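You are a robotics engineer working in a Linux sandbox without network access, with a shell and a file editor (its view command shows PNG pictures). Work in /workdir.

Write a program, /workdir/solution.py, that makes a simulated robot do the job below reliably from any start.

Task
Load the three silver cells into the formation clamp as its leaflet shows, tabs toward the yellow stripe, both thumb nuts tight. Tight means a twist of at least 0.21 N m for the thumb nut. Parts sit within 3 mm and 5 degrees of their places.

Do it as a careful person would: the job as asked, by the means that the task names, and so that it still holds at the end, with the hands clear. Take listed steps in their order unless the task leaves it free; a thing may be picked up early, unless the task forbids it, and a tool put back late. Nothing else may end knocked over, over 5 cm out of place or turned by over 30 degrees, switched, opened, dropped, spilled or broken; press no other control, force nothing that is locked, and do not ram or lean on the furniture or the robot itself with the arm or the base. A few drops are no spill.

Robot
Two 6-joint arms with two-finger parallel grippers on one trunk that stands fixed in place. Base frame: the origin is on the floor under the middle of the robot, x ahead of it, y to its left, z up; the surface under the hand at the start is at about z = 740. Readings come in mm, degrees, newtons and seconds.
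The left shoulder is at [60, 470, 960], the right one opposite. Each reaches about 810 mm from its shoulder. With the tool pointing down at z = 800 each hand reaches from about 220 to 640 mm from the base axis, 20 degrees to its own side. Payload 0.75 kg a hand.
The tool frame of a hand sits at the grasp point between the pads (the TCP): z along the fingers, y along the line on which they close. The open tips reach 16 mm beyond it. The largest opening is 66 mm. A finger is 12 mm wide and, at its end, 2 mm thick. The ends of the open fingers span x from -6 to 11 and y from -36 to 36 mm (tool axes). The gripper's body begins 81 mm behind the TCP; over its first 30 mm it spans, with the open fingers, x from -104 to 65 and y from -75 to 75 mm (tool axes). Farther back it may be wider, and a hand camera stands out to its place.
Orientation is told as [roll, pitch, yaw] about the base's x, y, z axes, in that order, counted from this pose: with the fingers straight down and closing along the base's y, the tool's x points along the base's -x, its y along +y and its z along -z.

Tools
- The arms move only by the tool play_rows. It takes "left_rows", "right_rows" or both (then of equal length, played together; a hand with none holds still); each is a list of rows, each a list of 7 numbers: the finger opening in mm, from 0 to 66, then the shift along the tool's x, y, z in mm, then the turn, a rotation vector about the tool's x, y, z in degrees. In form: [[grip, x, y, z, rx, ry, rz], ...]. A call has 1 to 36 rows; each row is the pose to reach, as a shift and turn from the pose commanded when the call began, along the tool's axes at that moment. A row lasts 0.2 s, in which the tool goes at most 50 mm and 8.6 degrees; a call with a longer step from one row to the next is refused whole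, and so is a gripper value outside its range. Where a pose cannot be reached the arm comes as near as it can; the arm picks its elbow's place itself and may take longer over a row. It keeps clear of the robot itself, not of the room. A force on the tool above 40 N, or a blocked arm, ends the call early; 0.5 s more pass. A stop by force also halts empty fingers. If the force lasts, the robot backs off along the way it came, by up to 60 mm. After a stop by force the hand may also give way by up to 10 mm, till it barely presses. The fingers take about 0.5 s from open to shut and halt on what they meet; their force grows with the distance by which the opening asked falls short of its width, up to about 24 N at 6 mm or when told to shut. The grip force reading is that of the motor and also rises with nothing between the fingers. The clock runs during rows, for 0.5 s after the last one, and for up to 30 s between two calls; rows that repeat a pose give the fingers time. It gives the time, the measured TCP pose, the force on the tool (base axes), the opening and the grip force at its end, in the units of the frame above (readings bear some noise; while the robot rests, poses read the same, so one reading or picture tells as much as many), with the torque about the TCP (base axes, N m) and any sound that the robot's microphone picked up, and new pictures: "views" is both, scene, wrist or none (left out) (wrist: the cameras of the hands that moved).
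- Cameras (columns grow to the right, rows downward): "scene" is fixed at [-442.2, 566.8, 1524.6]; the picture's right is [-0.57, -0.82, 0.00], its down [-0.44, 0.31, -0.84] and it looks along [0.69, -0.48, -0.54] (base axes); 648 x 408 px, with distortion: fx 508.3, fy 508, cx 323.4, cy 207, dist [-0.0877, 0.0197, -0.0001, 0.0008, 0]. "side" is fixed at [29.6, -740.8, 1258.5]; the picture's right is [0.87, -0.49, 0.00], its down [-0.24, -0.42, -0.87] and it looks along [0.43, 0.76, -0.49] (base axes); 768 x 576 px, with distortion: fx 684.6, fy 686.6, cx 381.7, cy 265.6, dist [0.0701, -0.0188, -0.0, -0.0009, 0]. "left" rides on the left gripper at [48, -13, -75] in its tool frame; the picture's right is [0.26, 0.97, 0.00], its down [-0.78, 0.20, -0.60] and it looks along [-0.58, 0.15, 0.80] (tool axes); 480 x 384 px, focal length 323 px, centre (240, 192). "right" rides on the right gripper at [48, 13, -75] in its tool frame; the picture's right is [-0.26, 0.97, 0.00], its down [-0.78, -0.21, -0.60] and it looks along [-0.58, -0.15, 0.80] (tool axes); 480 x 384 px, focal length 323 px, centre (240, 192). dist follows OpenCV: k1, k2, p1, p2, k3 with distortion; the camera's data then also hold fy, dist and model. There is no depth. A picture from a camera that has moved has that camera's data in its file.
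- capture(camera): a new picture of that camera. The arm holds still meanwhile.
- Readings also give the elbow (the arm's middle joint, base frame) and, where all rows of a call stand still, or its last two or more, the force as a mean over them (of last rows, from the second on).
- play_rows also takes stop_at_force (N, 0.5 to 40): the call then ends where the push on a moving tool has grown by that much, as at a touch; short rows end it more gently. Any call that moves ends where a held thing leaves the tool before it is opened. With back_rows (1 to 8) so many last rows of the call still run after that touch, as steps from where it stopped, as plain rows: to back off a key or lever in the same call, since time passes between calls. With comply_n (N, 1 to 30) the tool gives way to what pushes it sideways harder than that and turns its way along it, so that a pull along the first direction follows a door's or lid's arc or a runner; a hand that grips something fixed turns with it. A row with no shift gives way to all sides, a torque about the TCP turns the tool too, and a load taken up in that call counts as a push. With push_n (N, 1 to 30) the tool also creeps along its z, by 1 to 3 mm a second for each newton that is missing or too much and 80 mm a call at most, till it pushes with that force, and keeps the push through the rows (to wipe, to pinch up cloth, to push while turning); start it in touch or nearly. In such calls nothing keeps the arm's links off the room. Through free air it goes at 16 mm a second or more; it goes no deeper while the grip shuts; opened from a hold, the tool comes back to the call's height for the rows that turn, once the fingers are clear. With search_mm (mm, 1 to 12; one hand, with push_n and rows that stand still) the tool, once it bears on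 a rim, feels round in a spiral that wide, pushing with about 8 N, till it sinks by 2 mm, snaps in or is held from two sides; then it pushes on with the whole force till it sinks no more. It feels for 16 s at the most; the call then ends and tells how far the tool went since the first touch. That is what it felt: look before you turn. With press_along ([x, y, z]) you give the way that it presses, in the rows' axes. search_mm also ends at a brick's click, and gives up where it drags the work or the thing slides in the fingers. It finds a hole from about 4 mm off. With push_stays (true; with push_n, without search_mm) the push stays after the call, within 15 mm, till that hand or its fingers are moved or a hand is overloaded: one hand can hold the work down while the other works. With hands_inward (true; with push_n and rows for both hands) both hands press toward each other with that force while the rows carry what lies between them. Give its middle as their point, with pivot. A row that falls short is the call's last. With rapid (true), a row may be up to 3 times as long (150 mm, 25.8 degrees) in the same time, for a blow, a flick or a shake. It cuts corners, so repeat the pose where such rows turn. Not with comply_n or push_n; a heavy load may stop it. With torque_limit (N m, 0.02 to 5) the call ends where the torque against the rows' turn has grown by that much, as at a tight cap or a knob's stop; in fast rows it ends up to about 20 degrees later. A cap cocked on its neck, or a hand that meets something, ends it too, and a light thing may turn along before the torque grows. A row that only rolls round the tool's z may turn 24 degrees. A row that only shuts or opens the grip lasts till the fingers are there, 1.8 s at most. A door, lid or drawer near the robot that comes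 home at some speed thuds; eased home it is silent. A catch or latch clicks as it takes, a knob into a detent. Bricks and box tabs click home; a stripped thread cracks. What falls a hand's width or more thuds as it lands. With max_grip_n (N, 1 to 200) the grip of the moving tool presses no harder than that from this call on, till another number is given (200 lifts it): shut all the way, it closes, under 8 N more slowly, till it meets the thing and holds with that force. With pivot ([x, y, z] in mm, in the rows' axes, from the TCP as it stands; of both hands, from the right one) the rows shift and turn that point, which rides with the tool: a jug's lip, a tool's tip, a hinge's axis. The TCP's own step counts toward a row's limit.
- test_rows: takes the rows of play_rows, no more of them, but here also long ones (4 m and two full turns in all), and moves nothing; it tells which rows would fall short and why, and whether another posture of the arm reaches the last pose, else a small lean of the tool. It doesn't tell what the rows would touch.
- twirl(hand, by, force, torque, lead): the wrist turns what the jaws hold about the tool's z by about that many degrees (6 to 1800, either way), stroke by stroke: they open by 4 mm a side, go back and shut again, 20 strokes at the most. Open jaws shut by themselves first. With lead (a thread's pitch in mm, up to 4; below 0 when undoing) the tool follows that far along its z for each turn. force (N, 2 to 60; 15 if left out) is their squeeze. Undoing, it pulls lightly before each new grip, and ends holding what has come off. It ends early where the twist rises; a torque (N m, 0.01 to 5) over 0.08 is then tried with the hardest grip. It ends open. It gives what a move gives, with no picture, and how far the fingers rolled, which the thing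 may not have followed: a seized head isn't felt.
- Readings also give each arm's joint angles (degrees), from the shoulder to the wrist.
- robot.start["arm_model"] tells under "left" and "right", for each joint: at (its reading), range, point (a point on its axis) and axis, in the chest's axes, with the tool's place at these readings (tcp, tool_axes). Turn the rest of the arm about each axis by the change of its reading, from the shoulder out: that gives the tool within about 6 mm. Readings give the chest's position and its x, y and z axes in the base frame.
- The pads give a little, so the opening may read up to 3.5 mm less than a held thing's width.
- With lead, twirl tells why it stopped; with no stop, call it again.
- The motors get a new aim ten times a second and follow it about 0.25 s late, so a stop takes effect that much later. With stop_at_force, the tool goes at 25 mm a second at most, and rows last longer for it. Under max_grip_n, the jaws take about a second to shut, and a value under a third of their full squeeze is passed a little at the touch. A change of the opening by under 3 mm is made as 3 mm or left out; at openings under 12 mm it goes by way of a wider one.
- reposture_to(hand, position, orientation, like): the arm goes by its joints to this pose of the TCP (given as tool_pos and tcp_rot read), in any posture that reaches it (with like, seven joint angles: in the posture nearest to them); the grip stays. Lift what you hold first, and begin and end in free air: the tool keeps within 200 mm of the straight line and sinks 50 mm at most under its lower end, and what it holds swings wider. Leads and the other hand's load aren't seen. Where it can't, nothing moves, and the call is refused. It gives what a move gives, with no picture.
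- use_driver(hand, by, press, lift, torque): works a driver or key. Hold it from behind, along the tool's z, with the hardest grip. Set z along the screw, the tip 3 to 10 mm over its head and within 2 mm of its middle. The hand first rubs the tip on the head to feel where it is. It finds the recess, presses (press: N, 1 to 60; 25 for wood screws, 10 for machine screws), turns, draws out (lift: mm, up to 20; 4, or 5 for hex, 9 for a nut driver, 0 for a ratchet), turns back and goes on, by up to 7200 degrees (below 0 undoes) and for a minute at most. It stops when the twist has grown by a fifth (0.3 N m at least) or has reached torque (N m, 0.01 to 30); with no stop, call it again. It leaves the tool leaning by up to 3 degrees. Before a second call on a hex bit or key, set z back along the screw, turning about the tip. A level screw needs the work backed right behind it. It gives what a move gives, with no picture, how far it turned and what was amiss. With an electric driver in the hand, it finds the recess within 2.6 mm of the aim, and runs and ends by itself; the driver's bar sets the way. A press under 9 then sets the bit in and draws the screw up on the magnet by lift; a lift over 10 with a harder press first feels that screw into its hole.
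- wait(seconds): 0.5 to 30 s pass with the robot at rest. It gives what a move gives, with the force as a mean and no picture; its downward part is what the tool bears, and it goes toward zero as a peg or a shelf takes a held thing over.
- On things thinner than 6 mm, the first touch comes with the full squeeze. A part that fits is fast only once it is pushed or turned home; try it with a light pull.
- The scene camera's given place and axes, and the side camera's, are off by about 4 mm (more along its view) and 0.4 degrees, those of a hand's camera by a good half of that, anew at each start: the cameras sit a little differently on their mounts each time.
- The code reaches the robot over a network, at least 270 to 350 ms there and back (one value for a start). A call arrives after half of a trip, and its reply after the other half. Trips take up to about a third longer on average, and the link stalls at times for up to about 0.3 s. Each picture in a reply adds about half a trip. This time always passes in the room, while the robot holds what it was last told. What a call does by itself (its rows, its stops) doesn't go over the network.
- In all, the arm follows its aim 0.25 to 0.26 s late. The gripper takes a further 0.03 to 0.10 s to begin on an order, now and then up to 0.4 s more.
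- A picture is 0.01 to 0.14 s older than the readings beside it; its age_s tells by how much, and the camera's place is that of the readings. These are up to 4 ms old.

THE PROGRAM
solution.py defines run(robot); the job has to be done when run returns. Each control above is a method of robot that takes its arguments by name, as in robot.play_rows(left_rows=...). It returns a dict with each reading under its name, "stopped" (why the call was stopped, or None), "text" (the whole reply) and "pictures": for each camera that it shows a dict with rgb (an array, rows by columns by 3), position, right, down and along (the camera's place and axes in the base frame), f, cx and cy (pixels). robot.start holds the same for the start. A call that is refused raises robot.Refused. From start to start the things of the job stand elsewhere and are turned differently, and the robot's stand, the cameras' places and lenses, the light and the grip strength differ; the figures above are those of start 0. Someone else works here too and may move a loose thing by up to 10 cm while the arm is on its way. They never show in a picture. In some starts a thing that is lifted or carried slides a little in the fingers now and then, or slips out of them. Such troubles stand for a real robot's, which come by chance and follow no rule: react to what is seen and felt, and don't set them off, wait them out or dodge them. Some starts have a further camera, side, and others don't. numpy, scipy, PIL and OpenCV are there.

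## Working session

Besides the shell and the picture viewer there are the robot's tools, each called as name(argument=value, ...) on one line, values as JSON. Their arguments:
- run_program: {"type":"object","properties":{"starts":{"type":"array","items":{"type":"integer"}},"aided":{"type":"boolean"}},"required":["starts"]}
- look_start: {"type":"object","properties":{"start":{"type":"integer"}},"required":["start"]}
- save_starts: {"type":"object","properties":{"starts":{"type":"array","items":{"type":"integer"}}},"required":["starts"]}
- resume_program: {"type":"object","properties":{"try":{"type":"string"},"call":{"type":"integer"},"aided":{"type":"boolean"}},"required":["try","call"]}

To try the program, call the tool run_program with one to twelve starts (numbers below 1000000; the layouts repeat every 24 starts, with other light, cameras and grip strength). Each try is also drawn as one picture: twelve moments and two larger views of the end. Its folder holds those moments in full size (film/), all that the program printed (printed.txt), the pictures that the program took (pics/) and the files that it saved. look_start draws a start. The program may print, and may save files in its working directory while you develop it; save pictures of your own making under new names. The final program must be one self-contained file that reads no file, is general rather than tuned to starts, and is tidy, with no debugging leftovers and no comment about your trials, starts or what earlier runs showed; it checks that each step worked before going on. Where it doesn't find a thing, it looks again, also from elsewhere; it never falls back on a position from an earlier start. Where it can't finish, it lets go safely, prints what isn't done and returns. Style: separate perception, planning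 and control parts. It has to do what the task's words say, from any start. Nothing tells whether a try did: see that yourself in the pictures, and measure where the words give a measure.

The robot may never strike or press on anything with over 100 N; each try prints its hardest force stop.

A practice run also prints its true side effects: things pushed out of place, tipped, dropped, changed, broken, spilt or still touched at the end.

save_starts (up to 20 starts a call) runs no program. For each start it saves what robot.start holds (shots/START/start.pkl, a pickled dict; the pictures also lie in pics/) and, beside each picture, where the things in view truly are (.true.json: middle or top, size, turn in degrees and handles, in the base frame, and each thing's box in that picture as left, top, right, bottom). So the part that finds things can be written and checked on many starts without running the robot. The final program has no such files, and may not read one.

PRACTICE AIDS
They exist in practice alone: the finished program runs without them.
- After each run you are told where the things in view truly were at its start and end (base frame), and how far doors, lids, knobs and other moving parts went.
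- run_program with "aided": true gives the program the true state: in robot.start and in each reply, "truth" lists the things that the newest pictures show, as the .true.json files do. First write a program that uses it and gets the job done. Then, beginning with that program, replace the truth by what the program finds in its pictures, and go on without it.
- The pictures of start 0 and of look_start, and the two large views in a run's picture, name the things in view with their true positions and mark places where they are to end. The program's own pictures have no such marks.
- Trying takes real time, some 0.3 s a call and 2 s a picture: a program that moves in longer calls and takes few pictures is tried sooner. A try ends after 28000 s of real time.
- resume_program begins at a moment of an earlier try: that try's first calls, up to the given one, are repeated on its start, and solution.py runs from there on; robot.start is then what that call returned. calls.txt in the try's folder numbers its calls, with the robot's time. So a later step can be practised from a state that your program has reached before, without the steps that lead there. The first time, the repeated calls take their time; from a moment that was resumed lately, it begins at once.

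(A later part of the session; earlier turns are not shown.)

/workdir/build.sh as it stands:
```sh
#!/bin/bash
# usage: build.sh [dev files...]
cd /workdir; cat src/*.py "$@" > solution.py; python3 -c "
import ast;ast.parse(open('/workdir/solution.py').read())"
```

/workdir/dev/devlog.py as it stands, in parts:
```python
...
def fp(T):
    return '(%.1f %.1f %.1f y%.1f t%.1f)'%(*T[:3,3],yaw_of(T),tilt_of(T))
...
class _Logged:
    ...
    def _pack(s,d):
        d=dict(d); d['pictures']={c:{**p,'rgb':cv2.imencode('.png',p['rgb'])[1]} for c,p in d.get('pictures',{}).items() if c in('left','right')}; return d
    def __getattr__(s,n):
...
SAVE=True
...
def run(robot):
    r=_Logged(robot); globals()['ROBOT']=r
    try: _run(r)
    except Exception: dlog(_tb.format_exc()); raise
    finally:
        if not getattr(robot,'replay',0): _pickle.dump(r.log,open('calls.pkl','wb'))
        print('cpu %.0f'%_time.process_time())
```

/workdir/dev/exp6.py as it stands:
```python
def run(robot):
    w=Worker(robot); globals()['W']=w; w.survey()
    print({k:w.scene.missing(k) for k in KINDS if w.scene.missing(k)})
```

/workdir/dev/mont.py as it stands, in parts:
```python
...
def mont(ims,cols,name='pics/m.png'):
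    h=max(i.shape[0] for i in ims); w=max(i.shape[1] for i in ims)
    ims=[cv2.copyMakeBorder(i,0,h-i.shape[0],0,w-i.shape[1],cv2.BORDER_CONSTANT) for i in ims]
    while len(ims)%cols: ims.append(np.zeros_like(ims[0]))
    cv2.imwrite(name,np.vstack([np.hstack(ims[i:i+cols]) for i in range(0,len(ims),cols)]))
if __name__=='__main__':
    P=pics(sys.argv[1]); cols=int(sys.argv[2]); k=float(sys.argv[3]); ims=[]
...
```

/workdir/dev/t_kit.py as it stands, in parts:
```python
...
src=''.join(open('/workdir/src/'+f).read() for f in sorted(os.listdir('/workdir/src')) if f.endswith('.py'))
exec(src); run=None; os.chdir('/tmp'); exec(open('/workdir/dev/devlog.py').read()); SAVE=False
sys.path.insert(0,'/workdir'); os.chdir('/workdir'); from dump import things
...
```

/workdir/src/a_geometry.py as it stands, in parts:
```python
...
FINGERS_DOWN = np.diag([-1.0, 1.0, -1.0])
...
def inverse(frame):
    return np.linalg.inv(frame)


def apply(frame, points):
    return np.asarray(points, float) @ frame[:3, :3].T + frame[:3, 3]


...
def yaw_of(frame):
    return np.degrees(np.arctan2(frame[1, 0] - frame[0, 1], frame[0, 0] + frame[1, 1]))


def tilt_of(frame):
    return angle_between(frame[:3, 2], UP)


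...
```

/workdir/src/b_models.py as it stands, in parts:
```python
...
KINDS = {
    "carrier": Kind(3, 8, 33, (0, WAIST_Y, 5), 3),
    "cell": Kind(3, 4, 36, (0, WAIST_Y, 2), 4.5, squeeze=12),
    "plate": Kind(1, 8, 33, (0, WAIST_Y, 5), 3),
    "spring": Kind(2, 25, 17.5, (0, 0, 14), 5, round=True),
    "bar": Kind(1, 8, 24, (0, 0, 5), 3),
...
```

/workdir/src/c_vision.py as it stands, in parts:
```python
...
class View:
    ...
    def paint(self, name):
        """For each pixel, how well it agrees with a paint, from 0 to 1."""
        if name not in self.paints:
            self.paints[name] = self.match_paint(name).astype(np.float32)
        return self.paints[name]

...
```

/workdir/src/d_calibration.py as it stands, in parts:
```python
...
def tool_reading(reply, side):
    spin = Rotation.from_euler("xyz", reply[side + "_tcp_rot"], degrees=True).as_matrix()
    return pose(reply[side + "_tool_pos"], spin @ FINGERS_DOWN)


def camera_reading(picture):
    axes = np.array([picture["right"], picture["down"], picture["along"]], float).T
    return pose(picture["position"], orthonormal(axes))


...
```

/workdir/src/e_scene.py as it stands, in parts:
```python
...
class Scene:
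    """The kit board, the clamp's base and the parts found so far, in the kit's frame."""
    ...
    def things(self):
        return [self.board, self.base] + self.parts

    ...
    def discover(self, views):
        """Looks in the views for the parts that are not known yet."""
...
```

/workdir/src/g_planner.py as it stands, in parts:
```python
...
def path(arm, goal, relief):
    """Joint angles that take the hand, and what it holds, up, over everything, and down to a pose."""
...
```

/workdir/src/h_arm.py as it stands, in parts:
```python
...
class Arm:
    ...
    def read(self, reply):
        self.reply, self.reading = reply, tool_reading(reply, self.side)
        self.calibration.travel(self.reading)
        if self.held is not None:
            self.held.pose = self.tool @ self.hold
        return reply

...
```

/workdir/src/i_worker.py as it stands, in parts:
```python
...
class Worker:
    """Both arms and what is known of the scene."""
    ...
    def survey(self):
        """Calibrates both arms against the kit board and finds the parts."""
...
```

View /workdir/pics/m.png

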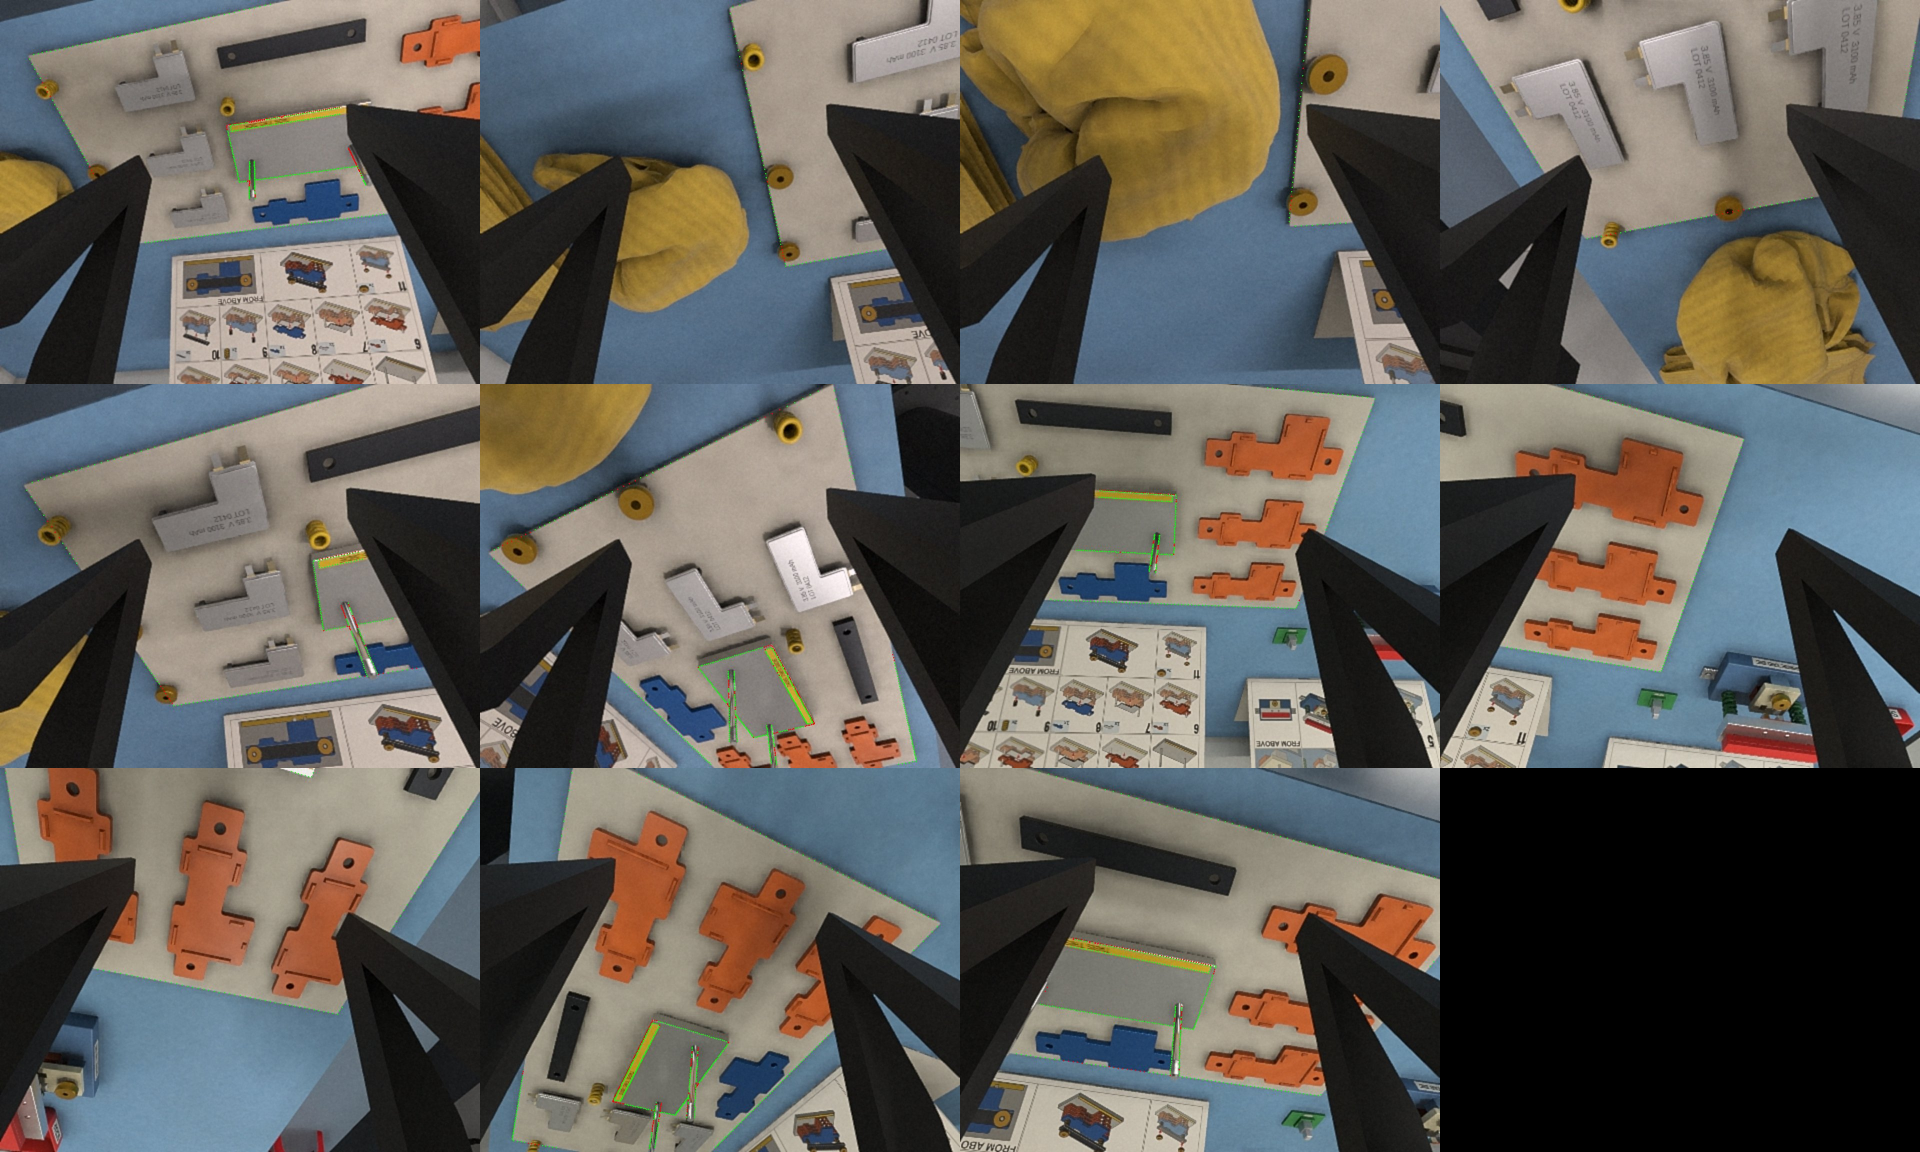

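```bash
cd /workdir && ls -la runs/012_start11 runs/012_start11/pics runs/011*/ | head -90; cat runs/012_start11/printed.txt; head -5 runs/012_start11/calls.txt; cat runs/012_start11/pics/*001*.json | head -50
```

```text
runs/011_start11/:
total 2476
drwxr-xr-x  4 agent agent    4096 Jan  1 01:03 .
drwxr-xr-x 13 agent agent    4096 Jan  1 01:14 ..
-rw-r--r--  1 agent agent  983923 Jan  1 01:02 calls.pkl
-rw-r--r--  1 agent agent   10404 Jan  1  1970 calls.txt
-rw-r--r--  1 agent agent    7282 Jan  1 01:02 exp.txt
drwxr-xr-x  2 agent agent    4096 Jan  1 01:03 film
-rw-r--r--  1 agent agent 1449048 Jan  1  1970 film.png
drwxr-xr-x  2 agent agent    4096 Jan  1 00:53 pics
-rw-r--r--  1 agent agent     612 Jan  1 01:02 printed.txt
-rw-r--r--  1 agent agent   54992 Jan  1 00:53 solution.py

runs/012_start11:
total 2456
drwxr-xr-x  4 agent agent    4096 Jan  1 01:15 .
drwxr-xr-x 13 agent agent    4096 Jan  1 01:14 ..
-rw-r--r--  1 agent agent     485 Jan  1  1970 calls.txt
drwxr-xr-x  2 agent agent    4096 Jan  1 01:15 film
-rw-r--r--  1 agent agent 1452630 Jan  1  1970 film.png
-rw-r--r--  1 agent agent    1692 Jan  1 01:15 log.txt
-rw-r--r--  1 agent agent   97406 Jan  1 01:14 ov_001.jpg
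-rw-r--r--  1 agent agent   79391 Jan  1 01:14 ov_002.jpg
-rw-r--r--  1 agent agent   76890 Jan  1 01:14 ov_003.jpg
-rw-r--r--  1 agent agent   78650 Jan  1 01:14 ov_004.jpg
-rw-r--r--  1 agent agent   87302 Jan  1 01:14 ov_005.jpg
-rw-r--r--  1 agent agent   92784 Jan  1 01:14 ov_006.jpg
-rw-r--r--  1 agent agent   94987 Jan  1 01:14 ov_007.jpg
-rw-r--r--  1 agent agent   84006 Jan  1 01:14 ov_008.jpg
-rw-r--r--  1 agent agent   74328 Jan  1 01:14 ov_009.jpg
-rw-r--r--  1 agent agent   86727 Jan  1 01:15 ov_010.jpg
-rw-r--r--  1 agent agent   89411 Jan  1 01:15 ov_011.jpg
drwxr-xr-x  2 agent agent    4096 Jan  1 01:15 pics
-rw-r--r--  1 agent agent      19 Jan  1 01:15 printed.txt
-rw-r--r--  1 agent agent   62693 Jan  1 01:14 solution.py

runs/012_start11/pics:
total 4708
drwxr-xr-x 2 agent agent   4096 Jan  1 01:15 .
drwxr-xr-x 4 agent agent   4096 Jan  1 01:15 ..
-rw-r--r-- 1 agent agent    195 Jan  1  1970 000_left.json
-rw-r--r-- 1 agent agent 286620 Jan  1  1970 000_left.png
-rw-r--r-- 1 agent agent    198 Jan  1  1970 000_right.json
-rw-r--r-- 1 agent agent 291273 Jan  1  1970 000_right.png
-rw-r--r-- 1 agent agent    275 Jan  1  1970 000_scene.json
-rw-r--r-- 1 agent agent 433091 Jan  1  1970 000_scene.png
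-rw-r--r-- 1 agent agent    273 Jan  1  1970 000_side.json
-rw-r--r-- 1 agent agent 622025 Jan  1  1970 000_side.png
-rw-r--r-- 1 agent agent    198 Jan  1  1970 005_right.json
-rw-r--r-- 1 agent agent 295147 Jan  1  1970 005_right.png
-rw-r--r-- 1 agent agent    197 Jan  1  1970 008_right.json
-rw-r--r-- 1 agent agent 279312 Jan  1  1970 008_right.png
-rw-r--r-- 1 agent agent    197 Jan  1  1970 010_right.json
-rw-r--r-- 1 agent agent 273903 Jan  1  1970 010_right.png
-rw-r--r-- 1 agent agent    198 Jan  1  1970 013_right.json
-rw-r--r-- 1 agent agent 279468 Jan  1  1970 013_right.png
-rw-r--r-- 1 agent agent    197 Jan  1  1970 015_right.json
-rw-r--r-- 1 agent agent 283788 Jan  1  1970 015_right.png
-rw-r--r-- 1 agent agent    197 Jan  1  1970 018_right.json
-rw-r--r-- 1 agent agent 292788 Jan  1  1970 018_right.png
-rw-r--r-- 1 agent agent    194 Jan  1  1970 022_left.json
-rw-r--r-- 1 agent agent 284007 Jan  1  1970 022_left.png
-rw-r--r-- 1 agent agent    196 Jan  1  1970 025_left.json
-rw-r--r-- 1 agent agent 277256 Jan  1  1970 025_left.png
-rw-r--r-- 1 agent agent    197 Jan  1  1970 027_left.json
-rw-r--r-- 1 agent agent 264089 Jan  1  1970 027_left.png
-rw-r--r-- 1 agent agent    197 Jan  1  1970 031_left.json
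-rw-r--r-- 1 agent agent 276570 Jan  1  1970 031_left.png
-rw-r--r-- 1 agent agent    196 Jan  1  1970 033_left.json
-rw-r--r-- 1 agent agent 279917 Jan  1  1970 033_left.png
{'cell': 1}
cpu 17
1 2.8 s play_rows
2 6.0 s play_rows
3 9.5 s play_rows
4 9.9 s capture
5 14.4 s play_rowscat: 'runs/012_start11/pics/*001*.json': No such file or directory
```

```bash
cd /workdir && python3 - <<'E'
s=open('dev/devlog.py').read()
s=s.replace("""{**p,'rgb':cv2.imencode('.png',p['rgb'])[1]}""","""{**p,'rgb':None}""")
open('dev/devlog.py','w').write(s)
E
cat > dev/replay.py <<'E'
"""Offline replay of a try: from replay import *; r=Replay('runs/..')"""
import pickle,sys,os,time,glob,cv2,json,re
import numpy as np
def load_src(g,extra=()):
    for f in sorted(os.listdir('/workdir/src')):
        if f.endswith('.py'): exec(compile(open('/workdir/src/'+f).read(),'/workdir/src/'+f,'exec'),g)
    for f in extra: exec(compile(open(f).read(),f,'exec'),g)
    g.setdefault('run',None); cwd=os.getcwd(); os.makedirs('/tmp/rp',exist_ok=True); os.chdir('/tmp/rp'); exec(compile(open('/workdir/dev/devlog.py').read(),'devlog','exec'),g); os.chdir(cwd)
class End(BaseException): pass
class Replay:
    replay=1
    class Refused(Exception): pass
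    def __init__(s,run):
        s.run=run; s.log=pickle.load(open(run+'/calls.pkl','rb')); s.i=0
        files={c:sorted(glob.glob(f'{run}/pics/*_{c}.png'),key=lambda f:int(os.path.basename(f).split('_')[0])) for c in('left','right')}
        for n,kw,r in s.log:
            for c,p in r.get('pictures',{}).items():
                p['file']=files[c].pop(0) if files[c] else None
        s.start=s.get(0)
    def get(s,i):
        r=dict(s.log[i][2]); r['pictures']={c:{**p,'rgb':np.ascontiguousarray(cv2.imread(p['file'])[:,:,::-1])} for c,p in r.get('pictures',{}).items()}; return r
    def __getattr__(s,n):
        def call(**kw):
            s.i+=1
            if s.i>=len(s.log) or s.log[s.i][0]!=n: raise End('call %d: wanted %s'%(s.i,n))
            if 'refused' in s.log[s.i][2]: raise s.Refused(s.log[s.i][2]['refused'])
            return s.get(s.i)
        return call
E
./build.sh dev/exp6.py dev/devlog.py
```

```text
(no output)
```

run_program(starts=[11,0,3,9,22,19])

```text
start 11: the program ran to its end; ended at 66 s after 26 calls; force stops 0; side effects: none; picture: runs/013_start11/film.png
truly, at the start (base frame, mm): cell carrier middle [357.0, 185.0, 754.0], turned -90.0 degrees; bare pouch cell middle [346.0, -205.0, 758.0], turned -90.0 degrees; cell carrier middle [465.0, 185.0, 754.0], turned -90.0 degrees; bare pouch cell middle [454.0, -205.0, 758.0], turned -90.0 degrees; cell carrier middle [573.0, 185.0, 754.0], turned -90.0 degrees; bare pouch cell middle [562.0, -205.0, 758.0], turned -90.0 degrees; pressure plate middle [585.0, -30.0, 752.0], turned -90.0 degrees; die spring middle [335.0, -339.0, 760.0], turned -123.0 degrees; die spring middle [398.0, -117.0, 760.0], turned 74.0 degrees; bridge bar middle [340.0, -30.0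, 752.0], turned -90.0 degrees; thumb nut middle [469.0, -335.0, 755.0], turned 178.0 degrees; thumb nut middle [594.0, -342.0, 755.0], turned -25.0 degrees; clamp base middle [471.0, -30.0, 800.0], turned -90.0 degrees; clamp kit board middle [465.0, -30.0, 748.0], turned -90.0 degrees; work t-shirt middle [484.0, -494.0, 786.0], its own corners (two of the hem, then the upper outer ends) [[442.0, -591.0, 742.0], [460.0, -560.0, 741.0], [523.0, -591.0, 770.0], [510.0, -589.0, 744.0]], the middle of its top edge [506.0, -435.0, 819.0], 12% lying open
truly, at the end (base frame, mm): cell carrier middle [357.0, 185.0, 754.0], turned -90.0 degrees; bare pouch cell middle [346.0, -205.0, 758.0], turned -90.0 degrees; cell carrier middle [465.0, 185.0, 754.0], turned -90.0 degrees; bare pouch cell middle [454.0, -205.0, 758.0], turned -90.0 degrees; cell carrier middle [573.0, 185.0, 754.0], turned -90.0 degrees; bare pouch cell middle [562.0, -205.0, 758.0], turned -90.0 degrees; pressure plate middle [585.0, -30.0, 752.0], turned -90.0 degrees; die spring middle [335.0, -339.0, 760.0], turned -123.0 degrees; die spring middle [398.0, -117.0, 760.0], turned 74.0 degrees; bridge bar middle [340.0, -30.0, 752.0], turned -90.0 degrees; thumb nut middle [469.0, -335.0, 755.0], turned 178.0 degrees; thumb nut middle [594.0, -342.0, 755.0], turned -25.0 degrees; work t-shirt middle [484.0, -494.0, 786.0], its own corners (two of the hem, then the upper outer ends) [[442.0, -591.0, 742.0], [460.0, -560.0, 741.0], [523.0, -591.0, 770.0], [510.0, -589.0, 744.0]], the middle of its top edge [506.0, -435.0, 819.0], 12% lying open; keeper plate middle [610.0, 450.0, 784.0], turned -90.0 degrees; upper die shoe middle [637.0, 450.0, 813.0], turned -90.0 degrees; anvil middle [625.0,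 461.0, 778.0], turned -90.0 degrees
{'cell': 1}
cpu 17

start 0: the program ran to its end; ended at 67 s after 26 calls; force stops 0; side effects: none; picture: runs/013_start0/film.png
truly, at the start (base frame, mm): cell carrier middle [357.0, 185.0, 754.0], turned -90.0 degrees; bare pouch cell middle [346.0, -205.0, 758.0], turned -90.0 degrees; cell carrier middle [466.0, 249.0, 754.0], turned 103.0 degrees; bare pouch cell middle [454.0, -205.0, 758.0], turned -90.0 degrees; cell carrier middle [573.0, 185.0, 754.0], turned -90.0 degrees; bare pouch cell middle [562.0, -205.0, 758.0], turned -90.0 degrees; pressure plate middle [585.0, -30.0, 752.0], turned -90.0 degrees; die spring middle [275.0, -63.0, 749.0], turned 88.0 degrees; die spring middle [402.0, -417.0, 752.0], turned -169.0 degrees; bridge bar middle [340.0, -30.0, 752.0], turned -90.0 degrees; thumb nut middle [517.0, -357.0, 751.0], turned 28.0 degrees; thumb nut middle [629.0, -287.0, 755.0], turned 179.0 degrees; clamp base middle [471.0, -30.0, 800.0], turned -90.0 degrees; clamp kit board middle [465.0, -30.0, 748.0], turned -90.0 degrees
truly, at the end (base frame, mm): cell carrier middle [357.0, 185.0, 754.0], turned -90.0 degrees; bare pouch cell middle [346.0, -205.0, 758.0], turned -90.0 degrees; cell carrier middle [466.0, 249.0, 754.0], turned 103.0 degrees; bare pouch cell middle [454.0, -205.0, 758.0], turned -90.0 degrees; cell carrier middle [573.0, 185.0, 754.0], turned -90.0 degrees; bare pouch cell middle [562.0, -205.0, 758.0], turned -90.0 degrees; pressure plate middle [585.0, -30.0, 752.0], turned -90.0 degrees; die spring middle [275.0, -63.0, 749.0], turned 88.0 degrees; die spring middle [402.0, -417.0, 752.0], turned -169.0 degrees; bridge bar middle [340.0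, -30.0, 752.0], turned -90.0 degrees; thumb nut middle [517.0, -357.0, 751.0], turned 28.0 degrees; thumb nut middle [629.0, -287.0, 755.0], turned 179.0 degrees; work t-shirt middle [484.0, -494.0, 786.0], its own corners (two of the hem, then the upper outer ends) [[442.0, -591.0, 742.0], [460.0, -560.0, 741.0], [523.0, -591.0, 770.0], [510.0, -589.0, 744.0]], the middle of its top edge [506.0, -435.0, 819.0], 12% lying open; knurled nut middle [592.0, 450.0, 795.0], turned -90.0 degrees; keeper plate middle [610.0, 450.0, 784.0], turned -90.0 degrees; stop bar middle [643.0, 450.0, 836.0], turned -90.0 degrees
{}
cpu 15

start 3: the program ran to its end; ended at 66 s after 26 calls; force stops 0; side effects: none; picture: runs/013_start3/film.png
truly, at the start (base frame, mm): cell carrier middle [357.0, 185.0, 754.0], turned -90.0 degrees; bare pouch cell middle [346.0, -205.0, 758.0], turned -90.0 degrees; cell carrier middle [465.0, 185.0, 754.0], turned -90.0 degrees; bare pouch cell middle [454.0, -205.0, 758.0], turned -90.0 degrees; cell carrier middle [573.0, 185.0, 754.0], turned -90.0 degrees; bare pouch cell middle [562.0, -205.0, 758.0], turned -90.0 degrees; pressure plate middle [585.0, -30.0, 752.0], turned -90.0 degrees; die spring middle [282.0, -219.0, 752.0], turned 85.0 degrees; die spring middle [475.0, -360.0, 752.0], turned 4.0 degrees; bridge bar middle [290.0, -9.0, 750.0], turned -90.0 degrees; thumb nut middle [398.0, -331.0, 755.0], turned -12.0 degrees; thumb nut middle [520.0, -295.0, 755.0], turned 173.0 degrees; clamp base middle [471.0, -30.0, 800.0], turned -90.0 degrees; clamp kit board middle [465.0, -30.0, 748.0], turned -90.0 degrees
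truly, at the end (base frame, mm): cell carrier middle [357.0, 185.0, 754.0], turned -90.0 degrees; bare pouch cell middle [346.0, -205.0, 758.0], turned -90.0 degrees; cell carrier middle [465.0, 185.0, 754.0], turned -90.0 degrees; bare pouch cell middle [454.0, -205.0, 758.0], turned -90.0 degrees; cell carrier middle [573.0, 185.0, 754.0], turned -90.0 degrees; bare pouch cell middle [562.0, -205.0, 758.0], turned -90.0 degrees; pressure plate middle [585.0, -30.0, 752.0], turned -90.0 degrees; die spring middle [282.0, -219.0, 752.0], turned 85.0 degrees; die spring middle [475.0, -360.0, 752.0], turned 4.0 degrees; bridge bar middle [290.0, -9.0, 750.0], turned -90.0 degrees; thumb nut middle [398.0, -331.0, 755.0], turned -12.0 degrees; thumb nut middle [520.0, -295.0, 755.0], turned 173.0 degrees; work t-shirt middle [484.0, -494.0, 786.0], its own corners (two of the hem, then the upper outer ends) [[442.0, -591.0, 742.0], [460.0, -560.0, 741.0], [523.0, -591.0, 770.0], [510.0, -589.0, 744.0]], the middle of its top edge [506.0, -435.0, 819.0], 12% lying open; knurled nut middle [592.0, 450.0, 795.0], turned -90.0 degrees; keeper plate middle [610.0, 450.0, 784.0], turned -90.0 degrees; stop bar middle [643.0, 450.0, 836.0], turned -90.0 degrees
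{'cell': 1}
cpu 16

start 9: the program ran to its end; ended at 72 s after 28 calls; force stops 0; side effects: none; picture: runs/013_start9/film.png
truly, at the start (base frame, mm): cell carrier middle [404.0, 157.0, 754.0], turned -92.0 degrees; bare pouch cell middle [396.0, -305.0, 758.0], turned -90.0 degrees; cell carrier middle [515.0, 85.0, 754.0], turned -90.0 degrees; bare pouch cell middle [504.0, -305.0, 758.0], turned -90.0 degrees; cell carrier middle [623.0, 85.0, 754.0], turned -90.0 degrees; bare pouch cell middle [612.0, -305.0, 758.0], turned -90.0 degrees; pressure plate middle [635.0, -130.0, 752.0], turned -90.0 degrees; die spring middle [326.0, -381.0, 749.0], turned -89.0 degrees; die spring middle [430.0, -383.0, 760.0], turned 173.0 degrees; bridge bar middle [410.0, -155.0, 752.0], turned 88.0 degrees; thumb nut middle [534.0, -442.0, 755.0], turned -151.0 degrees; thumb nut middle [679.0, -340.0, 755.0], turned -91.0 degrees; clamp base middle [521.0, -130.0, 800.0], turned -90.0 degrees; clamp kit board middle [515.0, -130.0, 748.0], turned -90.0 degrees
truly, at the end (base frame, mm): cell carrier middle [404.0, 157.0, 754.0], turned -92.0 degrees; bare pouch cell middle [396.0, -305.0, 758.0], turned -90.0 degrees; cell carrier middle [515.0, 85.0, 754.0], turned -90.0 degrees; bare pouch cell middle [504.0, -305.0, 758.0], turned -90.0 degrees; cell carrier middle [623.0, 85.0, 754.0], turned -90.0 degrees; bare pouch cell middle [612.0, -305.0, 758.0], turned -90.0 degrees; pressure plate middle [635.0, -130.0, 752.0], turned -90.0 degrees; die spring middle [326.0, -381.0, 749.0], turned -89.0 degrees; die spring middle [430.0, -383.0, 760.0], turned 173.0 degrees; bridge bar middle [410.0, -155.0, 752.0], turned 88.0 degrees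; thumb nut middle [534.0, -442.0, 755.0], turned -151.0 degrees; thumb nut middle [679.0, -340.0, 755.0], turned -91.0 degrees; work t-shirt middle [534.0, -594.0, 786.0], its own corners (two of the hem, then the upper outer ends) [[492.0, -691.0, 742.0], [510.0, -660.0, 741.0], [573.0, -691.0, 770.0], [560.0, -689.0, 744.0]], the middle of its top edge [556.0, -535.0, 819.0], 12% lying open; knurled nut middle [642.0, 350.0, 795.0], turned -90.0 degrees; clamp base middle [521.0, -130.0, 800.0], turned -90.0 degrees; keeper plate middle [660.0, 350.0, 784.0], turned -90.0 degrees
{}
cpu 17

start 22: the program ran to its end; ended at 69 s after 28 calls; force stops 0; side effects: none; picture: runs/013_start22/film.png
truly, at the start (base frame, mm): cell carrier middle [314.0, 169.0, 754.0], turned 96.0 degrees; bare pouch cell middle [346.0, -305.0, 758.0], turned -90.0 degrees; cell carrier middle [490.0, 163.0, 754.0], turned 90.0 degrees; bare pouch cell middle [454.0, -305.0, 758.0], turned -90.0 degrees; cell carrier middle [587.0, 63.0, 754.0], turned 87.0 degrees; bare pouch cell middle [562.0, -305.0, 758.0], turned -90.0 degrees; pressure plate middle [585.0, -130.0, 752.0], turned -90.0 degrees; die spring middle [298.0, -379.0, 760.0], turned 139.0 degrees; die spring middle [606.0, -431.0, 760.0], turned 28.0 degrees; bridge bar middle [340.0, -130.0, 752.0], turned -90.0 degrees; thumb nut middle [643.0, -380.0, 751.0], turned 77.0 degrees; thumb nut middle [556.0, -444.0, 755.0], turned -138.0 degrees; clamp base middle [471.0, -130.0, 800.0], turned -90.0 degrees; clamp kit board middle [465.0, -130.0, 748.0], turned -90.0 degrees; knurled nut middle [592.0, 350.0, 795.0], turned -90.0 degrees; keeper plate middle [610.0, 350.0, 784.0], turned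 -90.0 degrees
truly, at the end (base frame, mm): cell carrier middle [314.0, 169.0, 754.0], turned 96.0 degrees; bare pouch cell middle [346.0, -305.0, 758.0], turned -90.0 degrees; cell carrier middle [490.0, 163.0, 754.0], turned 90.0 degrees; bare pouch cell middle [454.0, -305.0, 758.0], turned -90.0 degrees; cell carrier middle [587.0, 63.0, 754.0], turned 87.0 degrees; bare pouch cell middle [562.0, -305.0, 758.0], turned -90.0 degrees; pressure plate middle [585.0, -130.0, 752.0], turned -90.0 degrees; die spring middle [298.0, -379.0, 760.0], turned 139.0 degrees; die spring middle [606.0, -431.0, 760.0], turned 28.0 degrees; bridge bar middle [340.0, -130.0, 752.0], turned -90.0 degrees; thumb nut middle [643.0, -380.0, 751.0], turned 77.0 degrees; thumb nut middle [556.0, -444.0, 755.0], turned -138.0 degrees; work t-shirt middle [484.0, -594.0, 786.0], its own corners (two of the hem, then the upper outer ends) [[442.0, -691.0, 742.0], [460.0, -660.0, 741.0], [523.0, -691.0, 770.0], [510.0, -689.0, 744.0]], the middle of its top edge [506.0, -535.0, 819.0], 12% lying open; knurled nut middle [592.0, 350.0, 795.0], turned -90.0 degrees; keeper plate middle [610.0, 350.0, 784.0], turned -90.0 degrees; stop bar middle [643.0, 350.0, 836.0], turned -90.0 degrees
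{'nut': 1}
cpu 19

start 19: the program ran to its end; ended at 69 s after 28 calls; force stops 0; side effects: none; picture: runs/013_start19/film.png
truly, at the start (base frame, mm): cell carrier middle [357.0, 235.0, 754.0], turned -90.0 degrees; bare pouch cell middle [346.0, -155.0, 758.0], turned -90.0 degrees; cell carrier middle [465.0, 235.0, 754.0], turned -90.0 degrees; bare pouch cell middle [454.0, -155.0, 758.0], turned -90.0 degrees; cell carrier middle [573.0, 235.0, 754.0], turned -90.0 degrees; bare pouch cell middle [562.0, -155.0, 758.0], turned -90.0 degrees; pressure plate middle [585.0, 20.0, 752.0], turned -90.0 degrees; die spring middle [380.0, 35.0, 760.0], turned 42.0 degrees; die spring middle [662.0, -295.0, 749.0], turned 95.0 degrees; bridge bar middle [289.0, 40.0, 750.0], turned -83.0 degrees; thumb nut middle [463.0, -282.0, 755.0], turned -152.0 degrees; thumb nut middle [392.0, -52.0, 755.0], turned 102.0 degrees; clamp base middle [471.0, 20.0, 800.0], turned -90.0 degrees; clamp kit board middle [465.0, 20.0, 748.0], turned -90.0 degrees; knurled nut middle [592.0, 500.0, 795.0], turned -90.0 degrees; stop bar middle [643.0, 500.0, 836.0], turned -90.0 degrees
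truly, at the end (base frame, mm): cell carrier middle [357.0, 235.0, 754.0], turned -90.0 degrees; bare pouch cell middle [346.0, -155.0, 758.0], turned -90.0 degrees; cell carrier middle [465.0, 235.0, 754.0], turned -90.0 degrees; bare pouch cell middle [454.0, -155.0, 758.0], turned -90.0 degrees; cell carrier middle [573.0, 235.0, 754.0], turned -90.0 degrees; bare pouch cell middle [562.0, -155.0, 758.0], turned -90.0 degrees; pressure plate middle [585.0, 20.0, 752.0], turned -90.0 degrees; die spring middle [380.0, 35.0, 760.0], turned 42.0 degrees; die spring middle [662.0, -295.0, 749.0], turned 95.0 degrees; bridge bar middle [289.0, 40.0, 750.0], turned -83.0 degrees; thumb nut middle [463.0, -282.0, 755.0], turned -152.0 degrees; thumb nut middle [392.0, -52.0, 755.0], turned 102.0 degrees; work t-shirt middle [484.0, -444.0, 786.0], its own corners (two of the hem, then the upper outer ends) [[442.0, -541.0, 742.0], [460.0, -510.0, 741.0], [523.0, -541.0, 770.0], [510.0, -539.0, 744.0]], the middle of its top edge [506.0, -385.0, 819.0], 12% lying open; knurled nut middle [592.0, 500.0, 795.0], turned -90.0 degrees; keeper plate middle [610.0, 500.0, 784.0], turned -90.0 degrees; stop bar middle [643.0, 500.0, 836.0], turned -90.0 degrees
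{'cell': 1}
cpu 17
```

```bash
cd /workdir && cat > dev/t_survey.py <<'E'
import sys; sys.path.insert(0,'/workdir/dev'); sys.path.insert(0,'/workdir')
from replay import *; from mont import mont; from dump import things, N
load_src(globals()); SAVE=False
class Got(Exception): pass
def views_of(run):
    global ROBOT
    ROBOT=_Logged(Replay(run)); w=Worker(ROBOT); got=[]
    def grab(self,views): got.extend(views); raise Got
    old=Scene.discover; Scene.discover=grab
    try: w.survey()
    except Got: pass
    Scene.discover=old
    return w,got
def report(s,parts):
    T=things(s); b=[t for t in T if t['name']=='clamp base'][0]['centre']; o=np.array([b[0]+14,b[1],748]); out=[]
    mid={'carrier':(-12,0,5.5),'cell':(-19,0,2),'plate':(-12,0,4),'bar':(0,0,4),'spring':(0,0,12.5),'nut':(0,0,7)}
    left=list(parts)
    for t in T:
        k={'car':'carrier','spr':'spring'}.get(N.get(t['name']),N.get(t['name']))
        if k not in mid: continue
        c=np.array(t['centre'])-o; cand=[p for p in left if p.kind==k and np.linalg.norm(apply(p.pose,mid[k])-c)<25]
        if not cand: out.append('MISS %s%s'%(k,c.round())); continue
        p=cand[0]; left.remove(p); e=apply(p.pose,mid[k])-c; dy=(yaw_of(p.pose)-t['yaw']-90+180)%360-180
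        if k=='bar': dy=(dy+90)%180-90
        if KINDS[k].round: dy=0
        dt=min(tilt_of(p.pose),180-tilt_of(p.pose) if k=='spring' else 999)-(t['tilt'] or 0)
        if np.abs(e).max()>1.8 or abs(dy)>1.5 or abs(dt)>3: out.append('%s e%s y%.1f t%.1f(%s)'%(k,e.round(1),dy,dt,t['tilt']))
    return ' | '.join(out+['FALSE %s%s'%(p.kind,fp(p.pose)) for p in left])
if __name__=='__main__':
  for run in sys.argv[1:]:
    s=int(run.rstrip('/').split('start')[1])%24; w,views=views_of(run); t=time.time(); w.scene.discover(views)
    print(s,'%.0fs'%(time.time()-t),report(s,w.scene.parts))
E
cat > dev/t_paint.py <<'E'
from t_survey import *
import t_survey
w,views=views_of(sys.argv[1]); ims=[]
for i in map(int,sys.argv[3:]):
    v=views[i]; ims+=[v.rgb[:,:,::-1].astype(np.uint8),cv2.cvtColor((np.clip(v.paint(sys.argv[2]),0,1)*255).astype(np.uint8),cv2.COLOR_GRAY2BGR)]
mont(ims,4)
E
python3 dev/t_paint.py runs/013_start11 steel 2 3 4 8; grep -h "look" runs/013_start9/log.txt | cut -c1-200
```

```text
[4/1] look right tips [-254.1, 59.5, 324.2] corr [19.8, -26.7, 2.4] [2.42, 2.9, 2.97] boar 190/195 base 396/529
[6/2] look right tips [-208.0, -328.9, 218.4] corr [-5.2, 0.3, 1.1] [0.45, -0.29, -0.32] boar 84/96
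[8/3] look right tips [-55.1, -402.9, 170.5] corr [0.4, -1.5, 1.1] [-0.02, 0.05, -0.3] boar 39/48
[10/4] look right tips [-19.2, -127.9, 176.5] corr [1.8, 0.3, -1.0] [-0.12, -0.05, 0.1] boar 63/79
[12/5] look right tips [-192.6, -130.2, 172.0] corr [-1.7, -0.8, -2.0] [-0.0, -0.13, 0.15] boar 117/133 base 185/220
[14/6] look right tips [-110.8, -334.0, 171.1] corr [0.6, 0.1, -0.4] [-0.04, 0.07, 0.03] boar 163/179 base 360/500
[19/8] look left tips [-210.7, 158.9, 276.2] corr [17.3, 10.7, 2.8] [-0.58, 2.33, -2.05] boar 167/190 base 346/491
[21/9] look left tips [-185.0, 259.1, 204.8] corr [7.1, -0.4, -0.4] [0.02, 0.36, 0.42] boar 93/107
[23/10] look left tips [-83.9, 184.3, 177.3] corr [1.4, -0.8, -0.1] [0.2, -0.41, 0.07] boar 47/61
[25/11] look left tips [-87.7, 331.7, 174.8] corr [1.7, -1.5, 0.3] [0.05, 0.22, 0.04] boar 157/169 base 372/517
[27/12] look left tips [-230.0, 90.2, 180.4] corr [-1.4, -1.1, 0.7] [-0.46, -0.03, 0.06] boar 136/158 base 213/290Traceback (most recent call last):
  File "/workdir/dev/t_paint.py", line 3, in <module>
    w,views=views_of(sys.argv[1]); ims=[]
            ~~~~~~~~^^^^^^^^^^^^^
  File "/workdir/dev/t_survey.py", line 7, in views_of
    ROBOT=_Logged(Replay(run)); w=Worker(ROBOT); got=[]
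                  ~~~~~~^^^^^
  File "/workdir/dev/replay.py", line 14, in __init__
    s.run=run; s.log=pickle.load(open(run+'/calls.pkl','rb')); s.i=0
                                 ~~~~^^^^^^^^^^^^^^^^^^^^^^^
FileNotFoundError: [Errno 2] No such file or directory: 'runs/013_start11/calls.pkl'
```

View /workdir/pics/m.png

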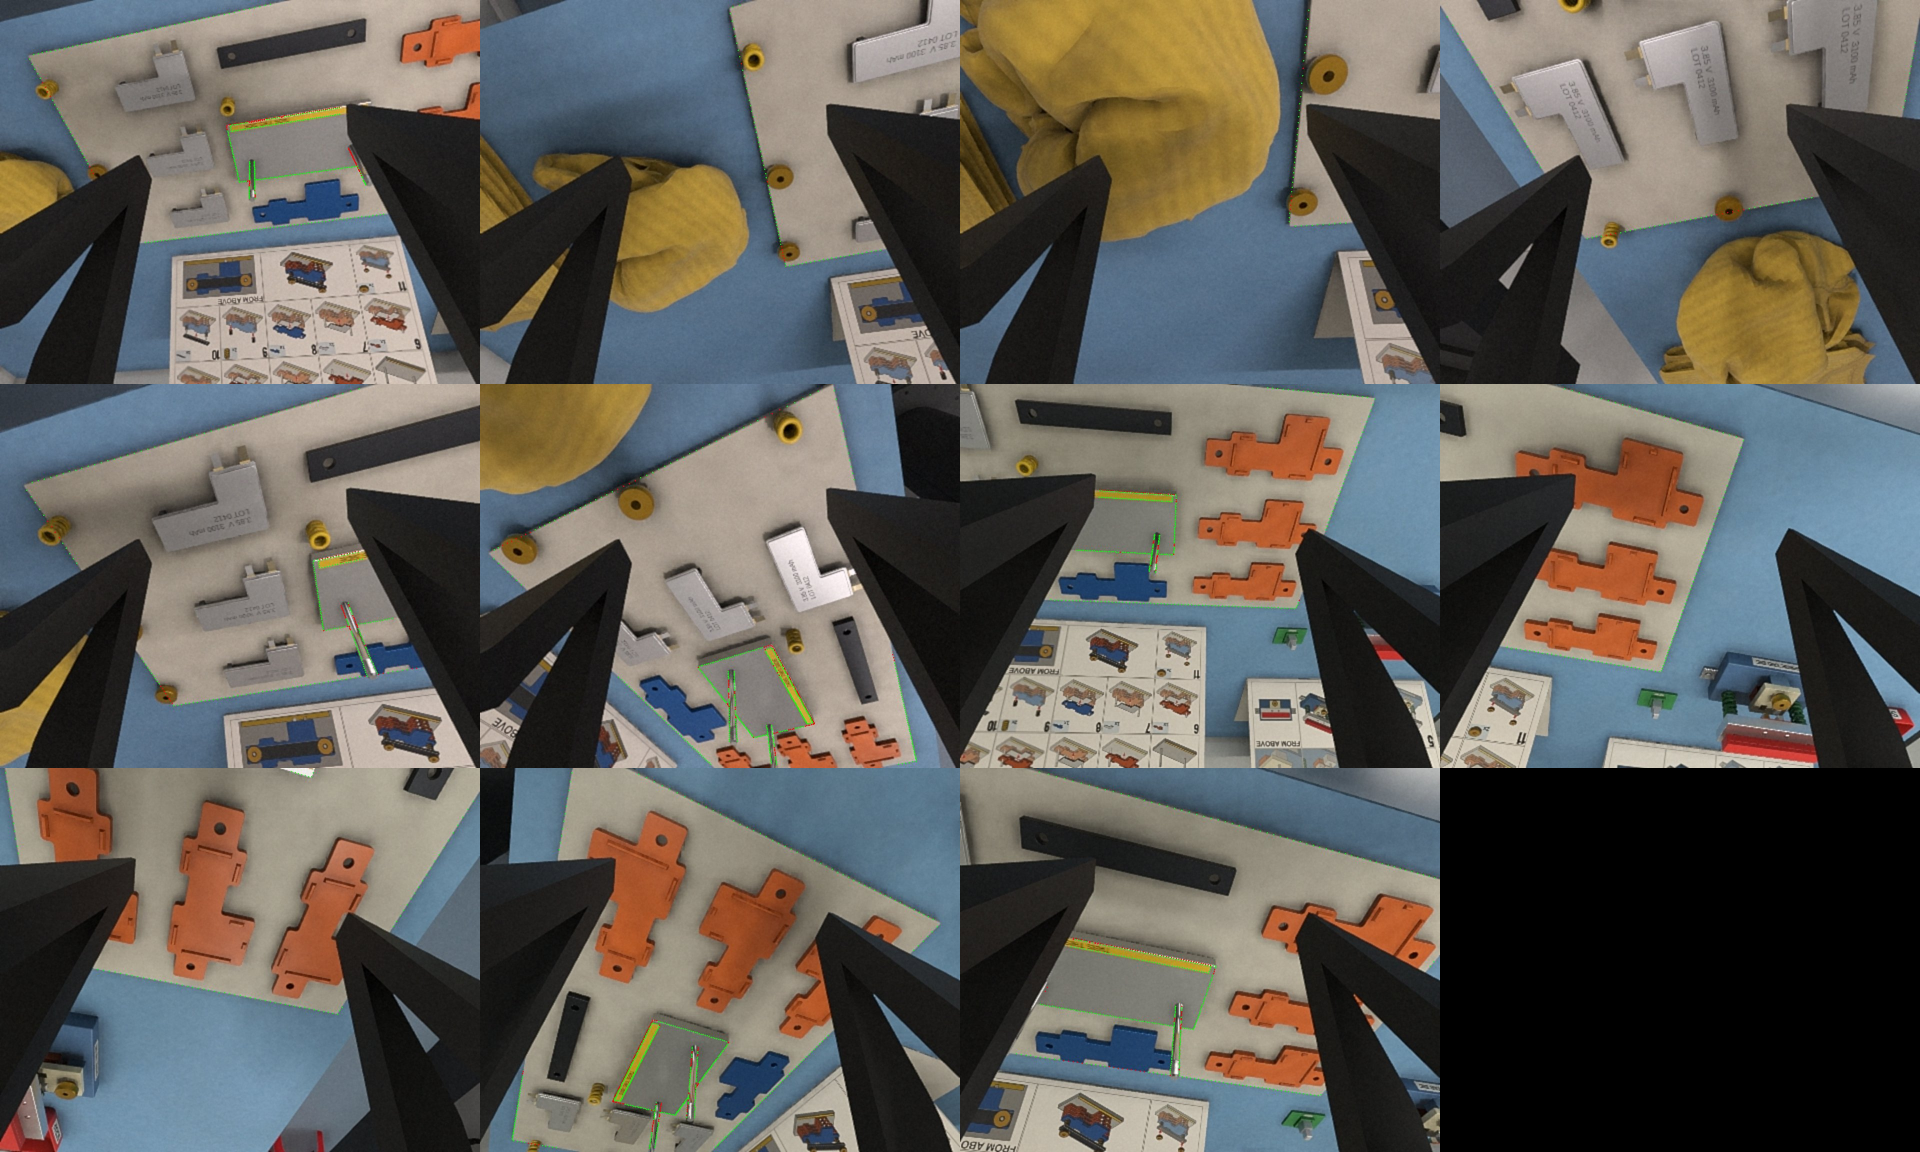

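```bash
cd /workdir && sed -i "s/if not getattr(robot,'replay',0):/if type(robot).__name__!='Replay':/" dev/devlog.py && cat > /tmp/mk.py <<'E'
import sys; sys.path.insert(0,'/workdir/dev')
from replay import *; load_src(globals())
for run in glob.glob('/workdir/runs/013_*'):
    s=int(run.split('start')[1]); st=pickle.load(open(f'/workdir/shots/{s}/start.pkl','rb'))
    mounts={c:inverse(tool_reading(st,c))@camera_reading(st['pictures'][c]) for c in('left','right')}
    st['pictures']={c:{**st['pictures'][c],'rgb':None} for c in('left','right')}
    names=[l.split()[-1] for l in open(run+'/calls.txt')]
    js=[f for f in sorted(glob.glob(run+'/pics/*.json')) if '000_' not in f]; log=[('start',{},st)]; k=0
    for n in names:
        f=js[min(k,len(js)-1)]; p=json.load(open(f)); c='left' if 'left' in f else 'right'
        T=camera_reading(p)@inverse(mounts[c]); r={**st,'pictures':{},'stopped':None,'text':''}
        r[c+'_tool_pos']=T[:3,3]; r[c+'_tcp_rot']=Rotation.from_matrix(T[:3,:3]@FINGERS_DOWN).as_euler('xyz',degrees=True)
        if n=='capture': r['pictures']={c:{**st['pictures'][c],**p,'rgb':None}}; k+=1
        log.append((n,{},r))
    pickle.dump(log,open(run+'/calls.pkl','wb'))
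E
python3 /tmp/mk.py; python3 dev/t_paint.py runs/013_start11 steel 2 3 4 8
```

```text
(no output)
```

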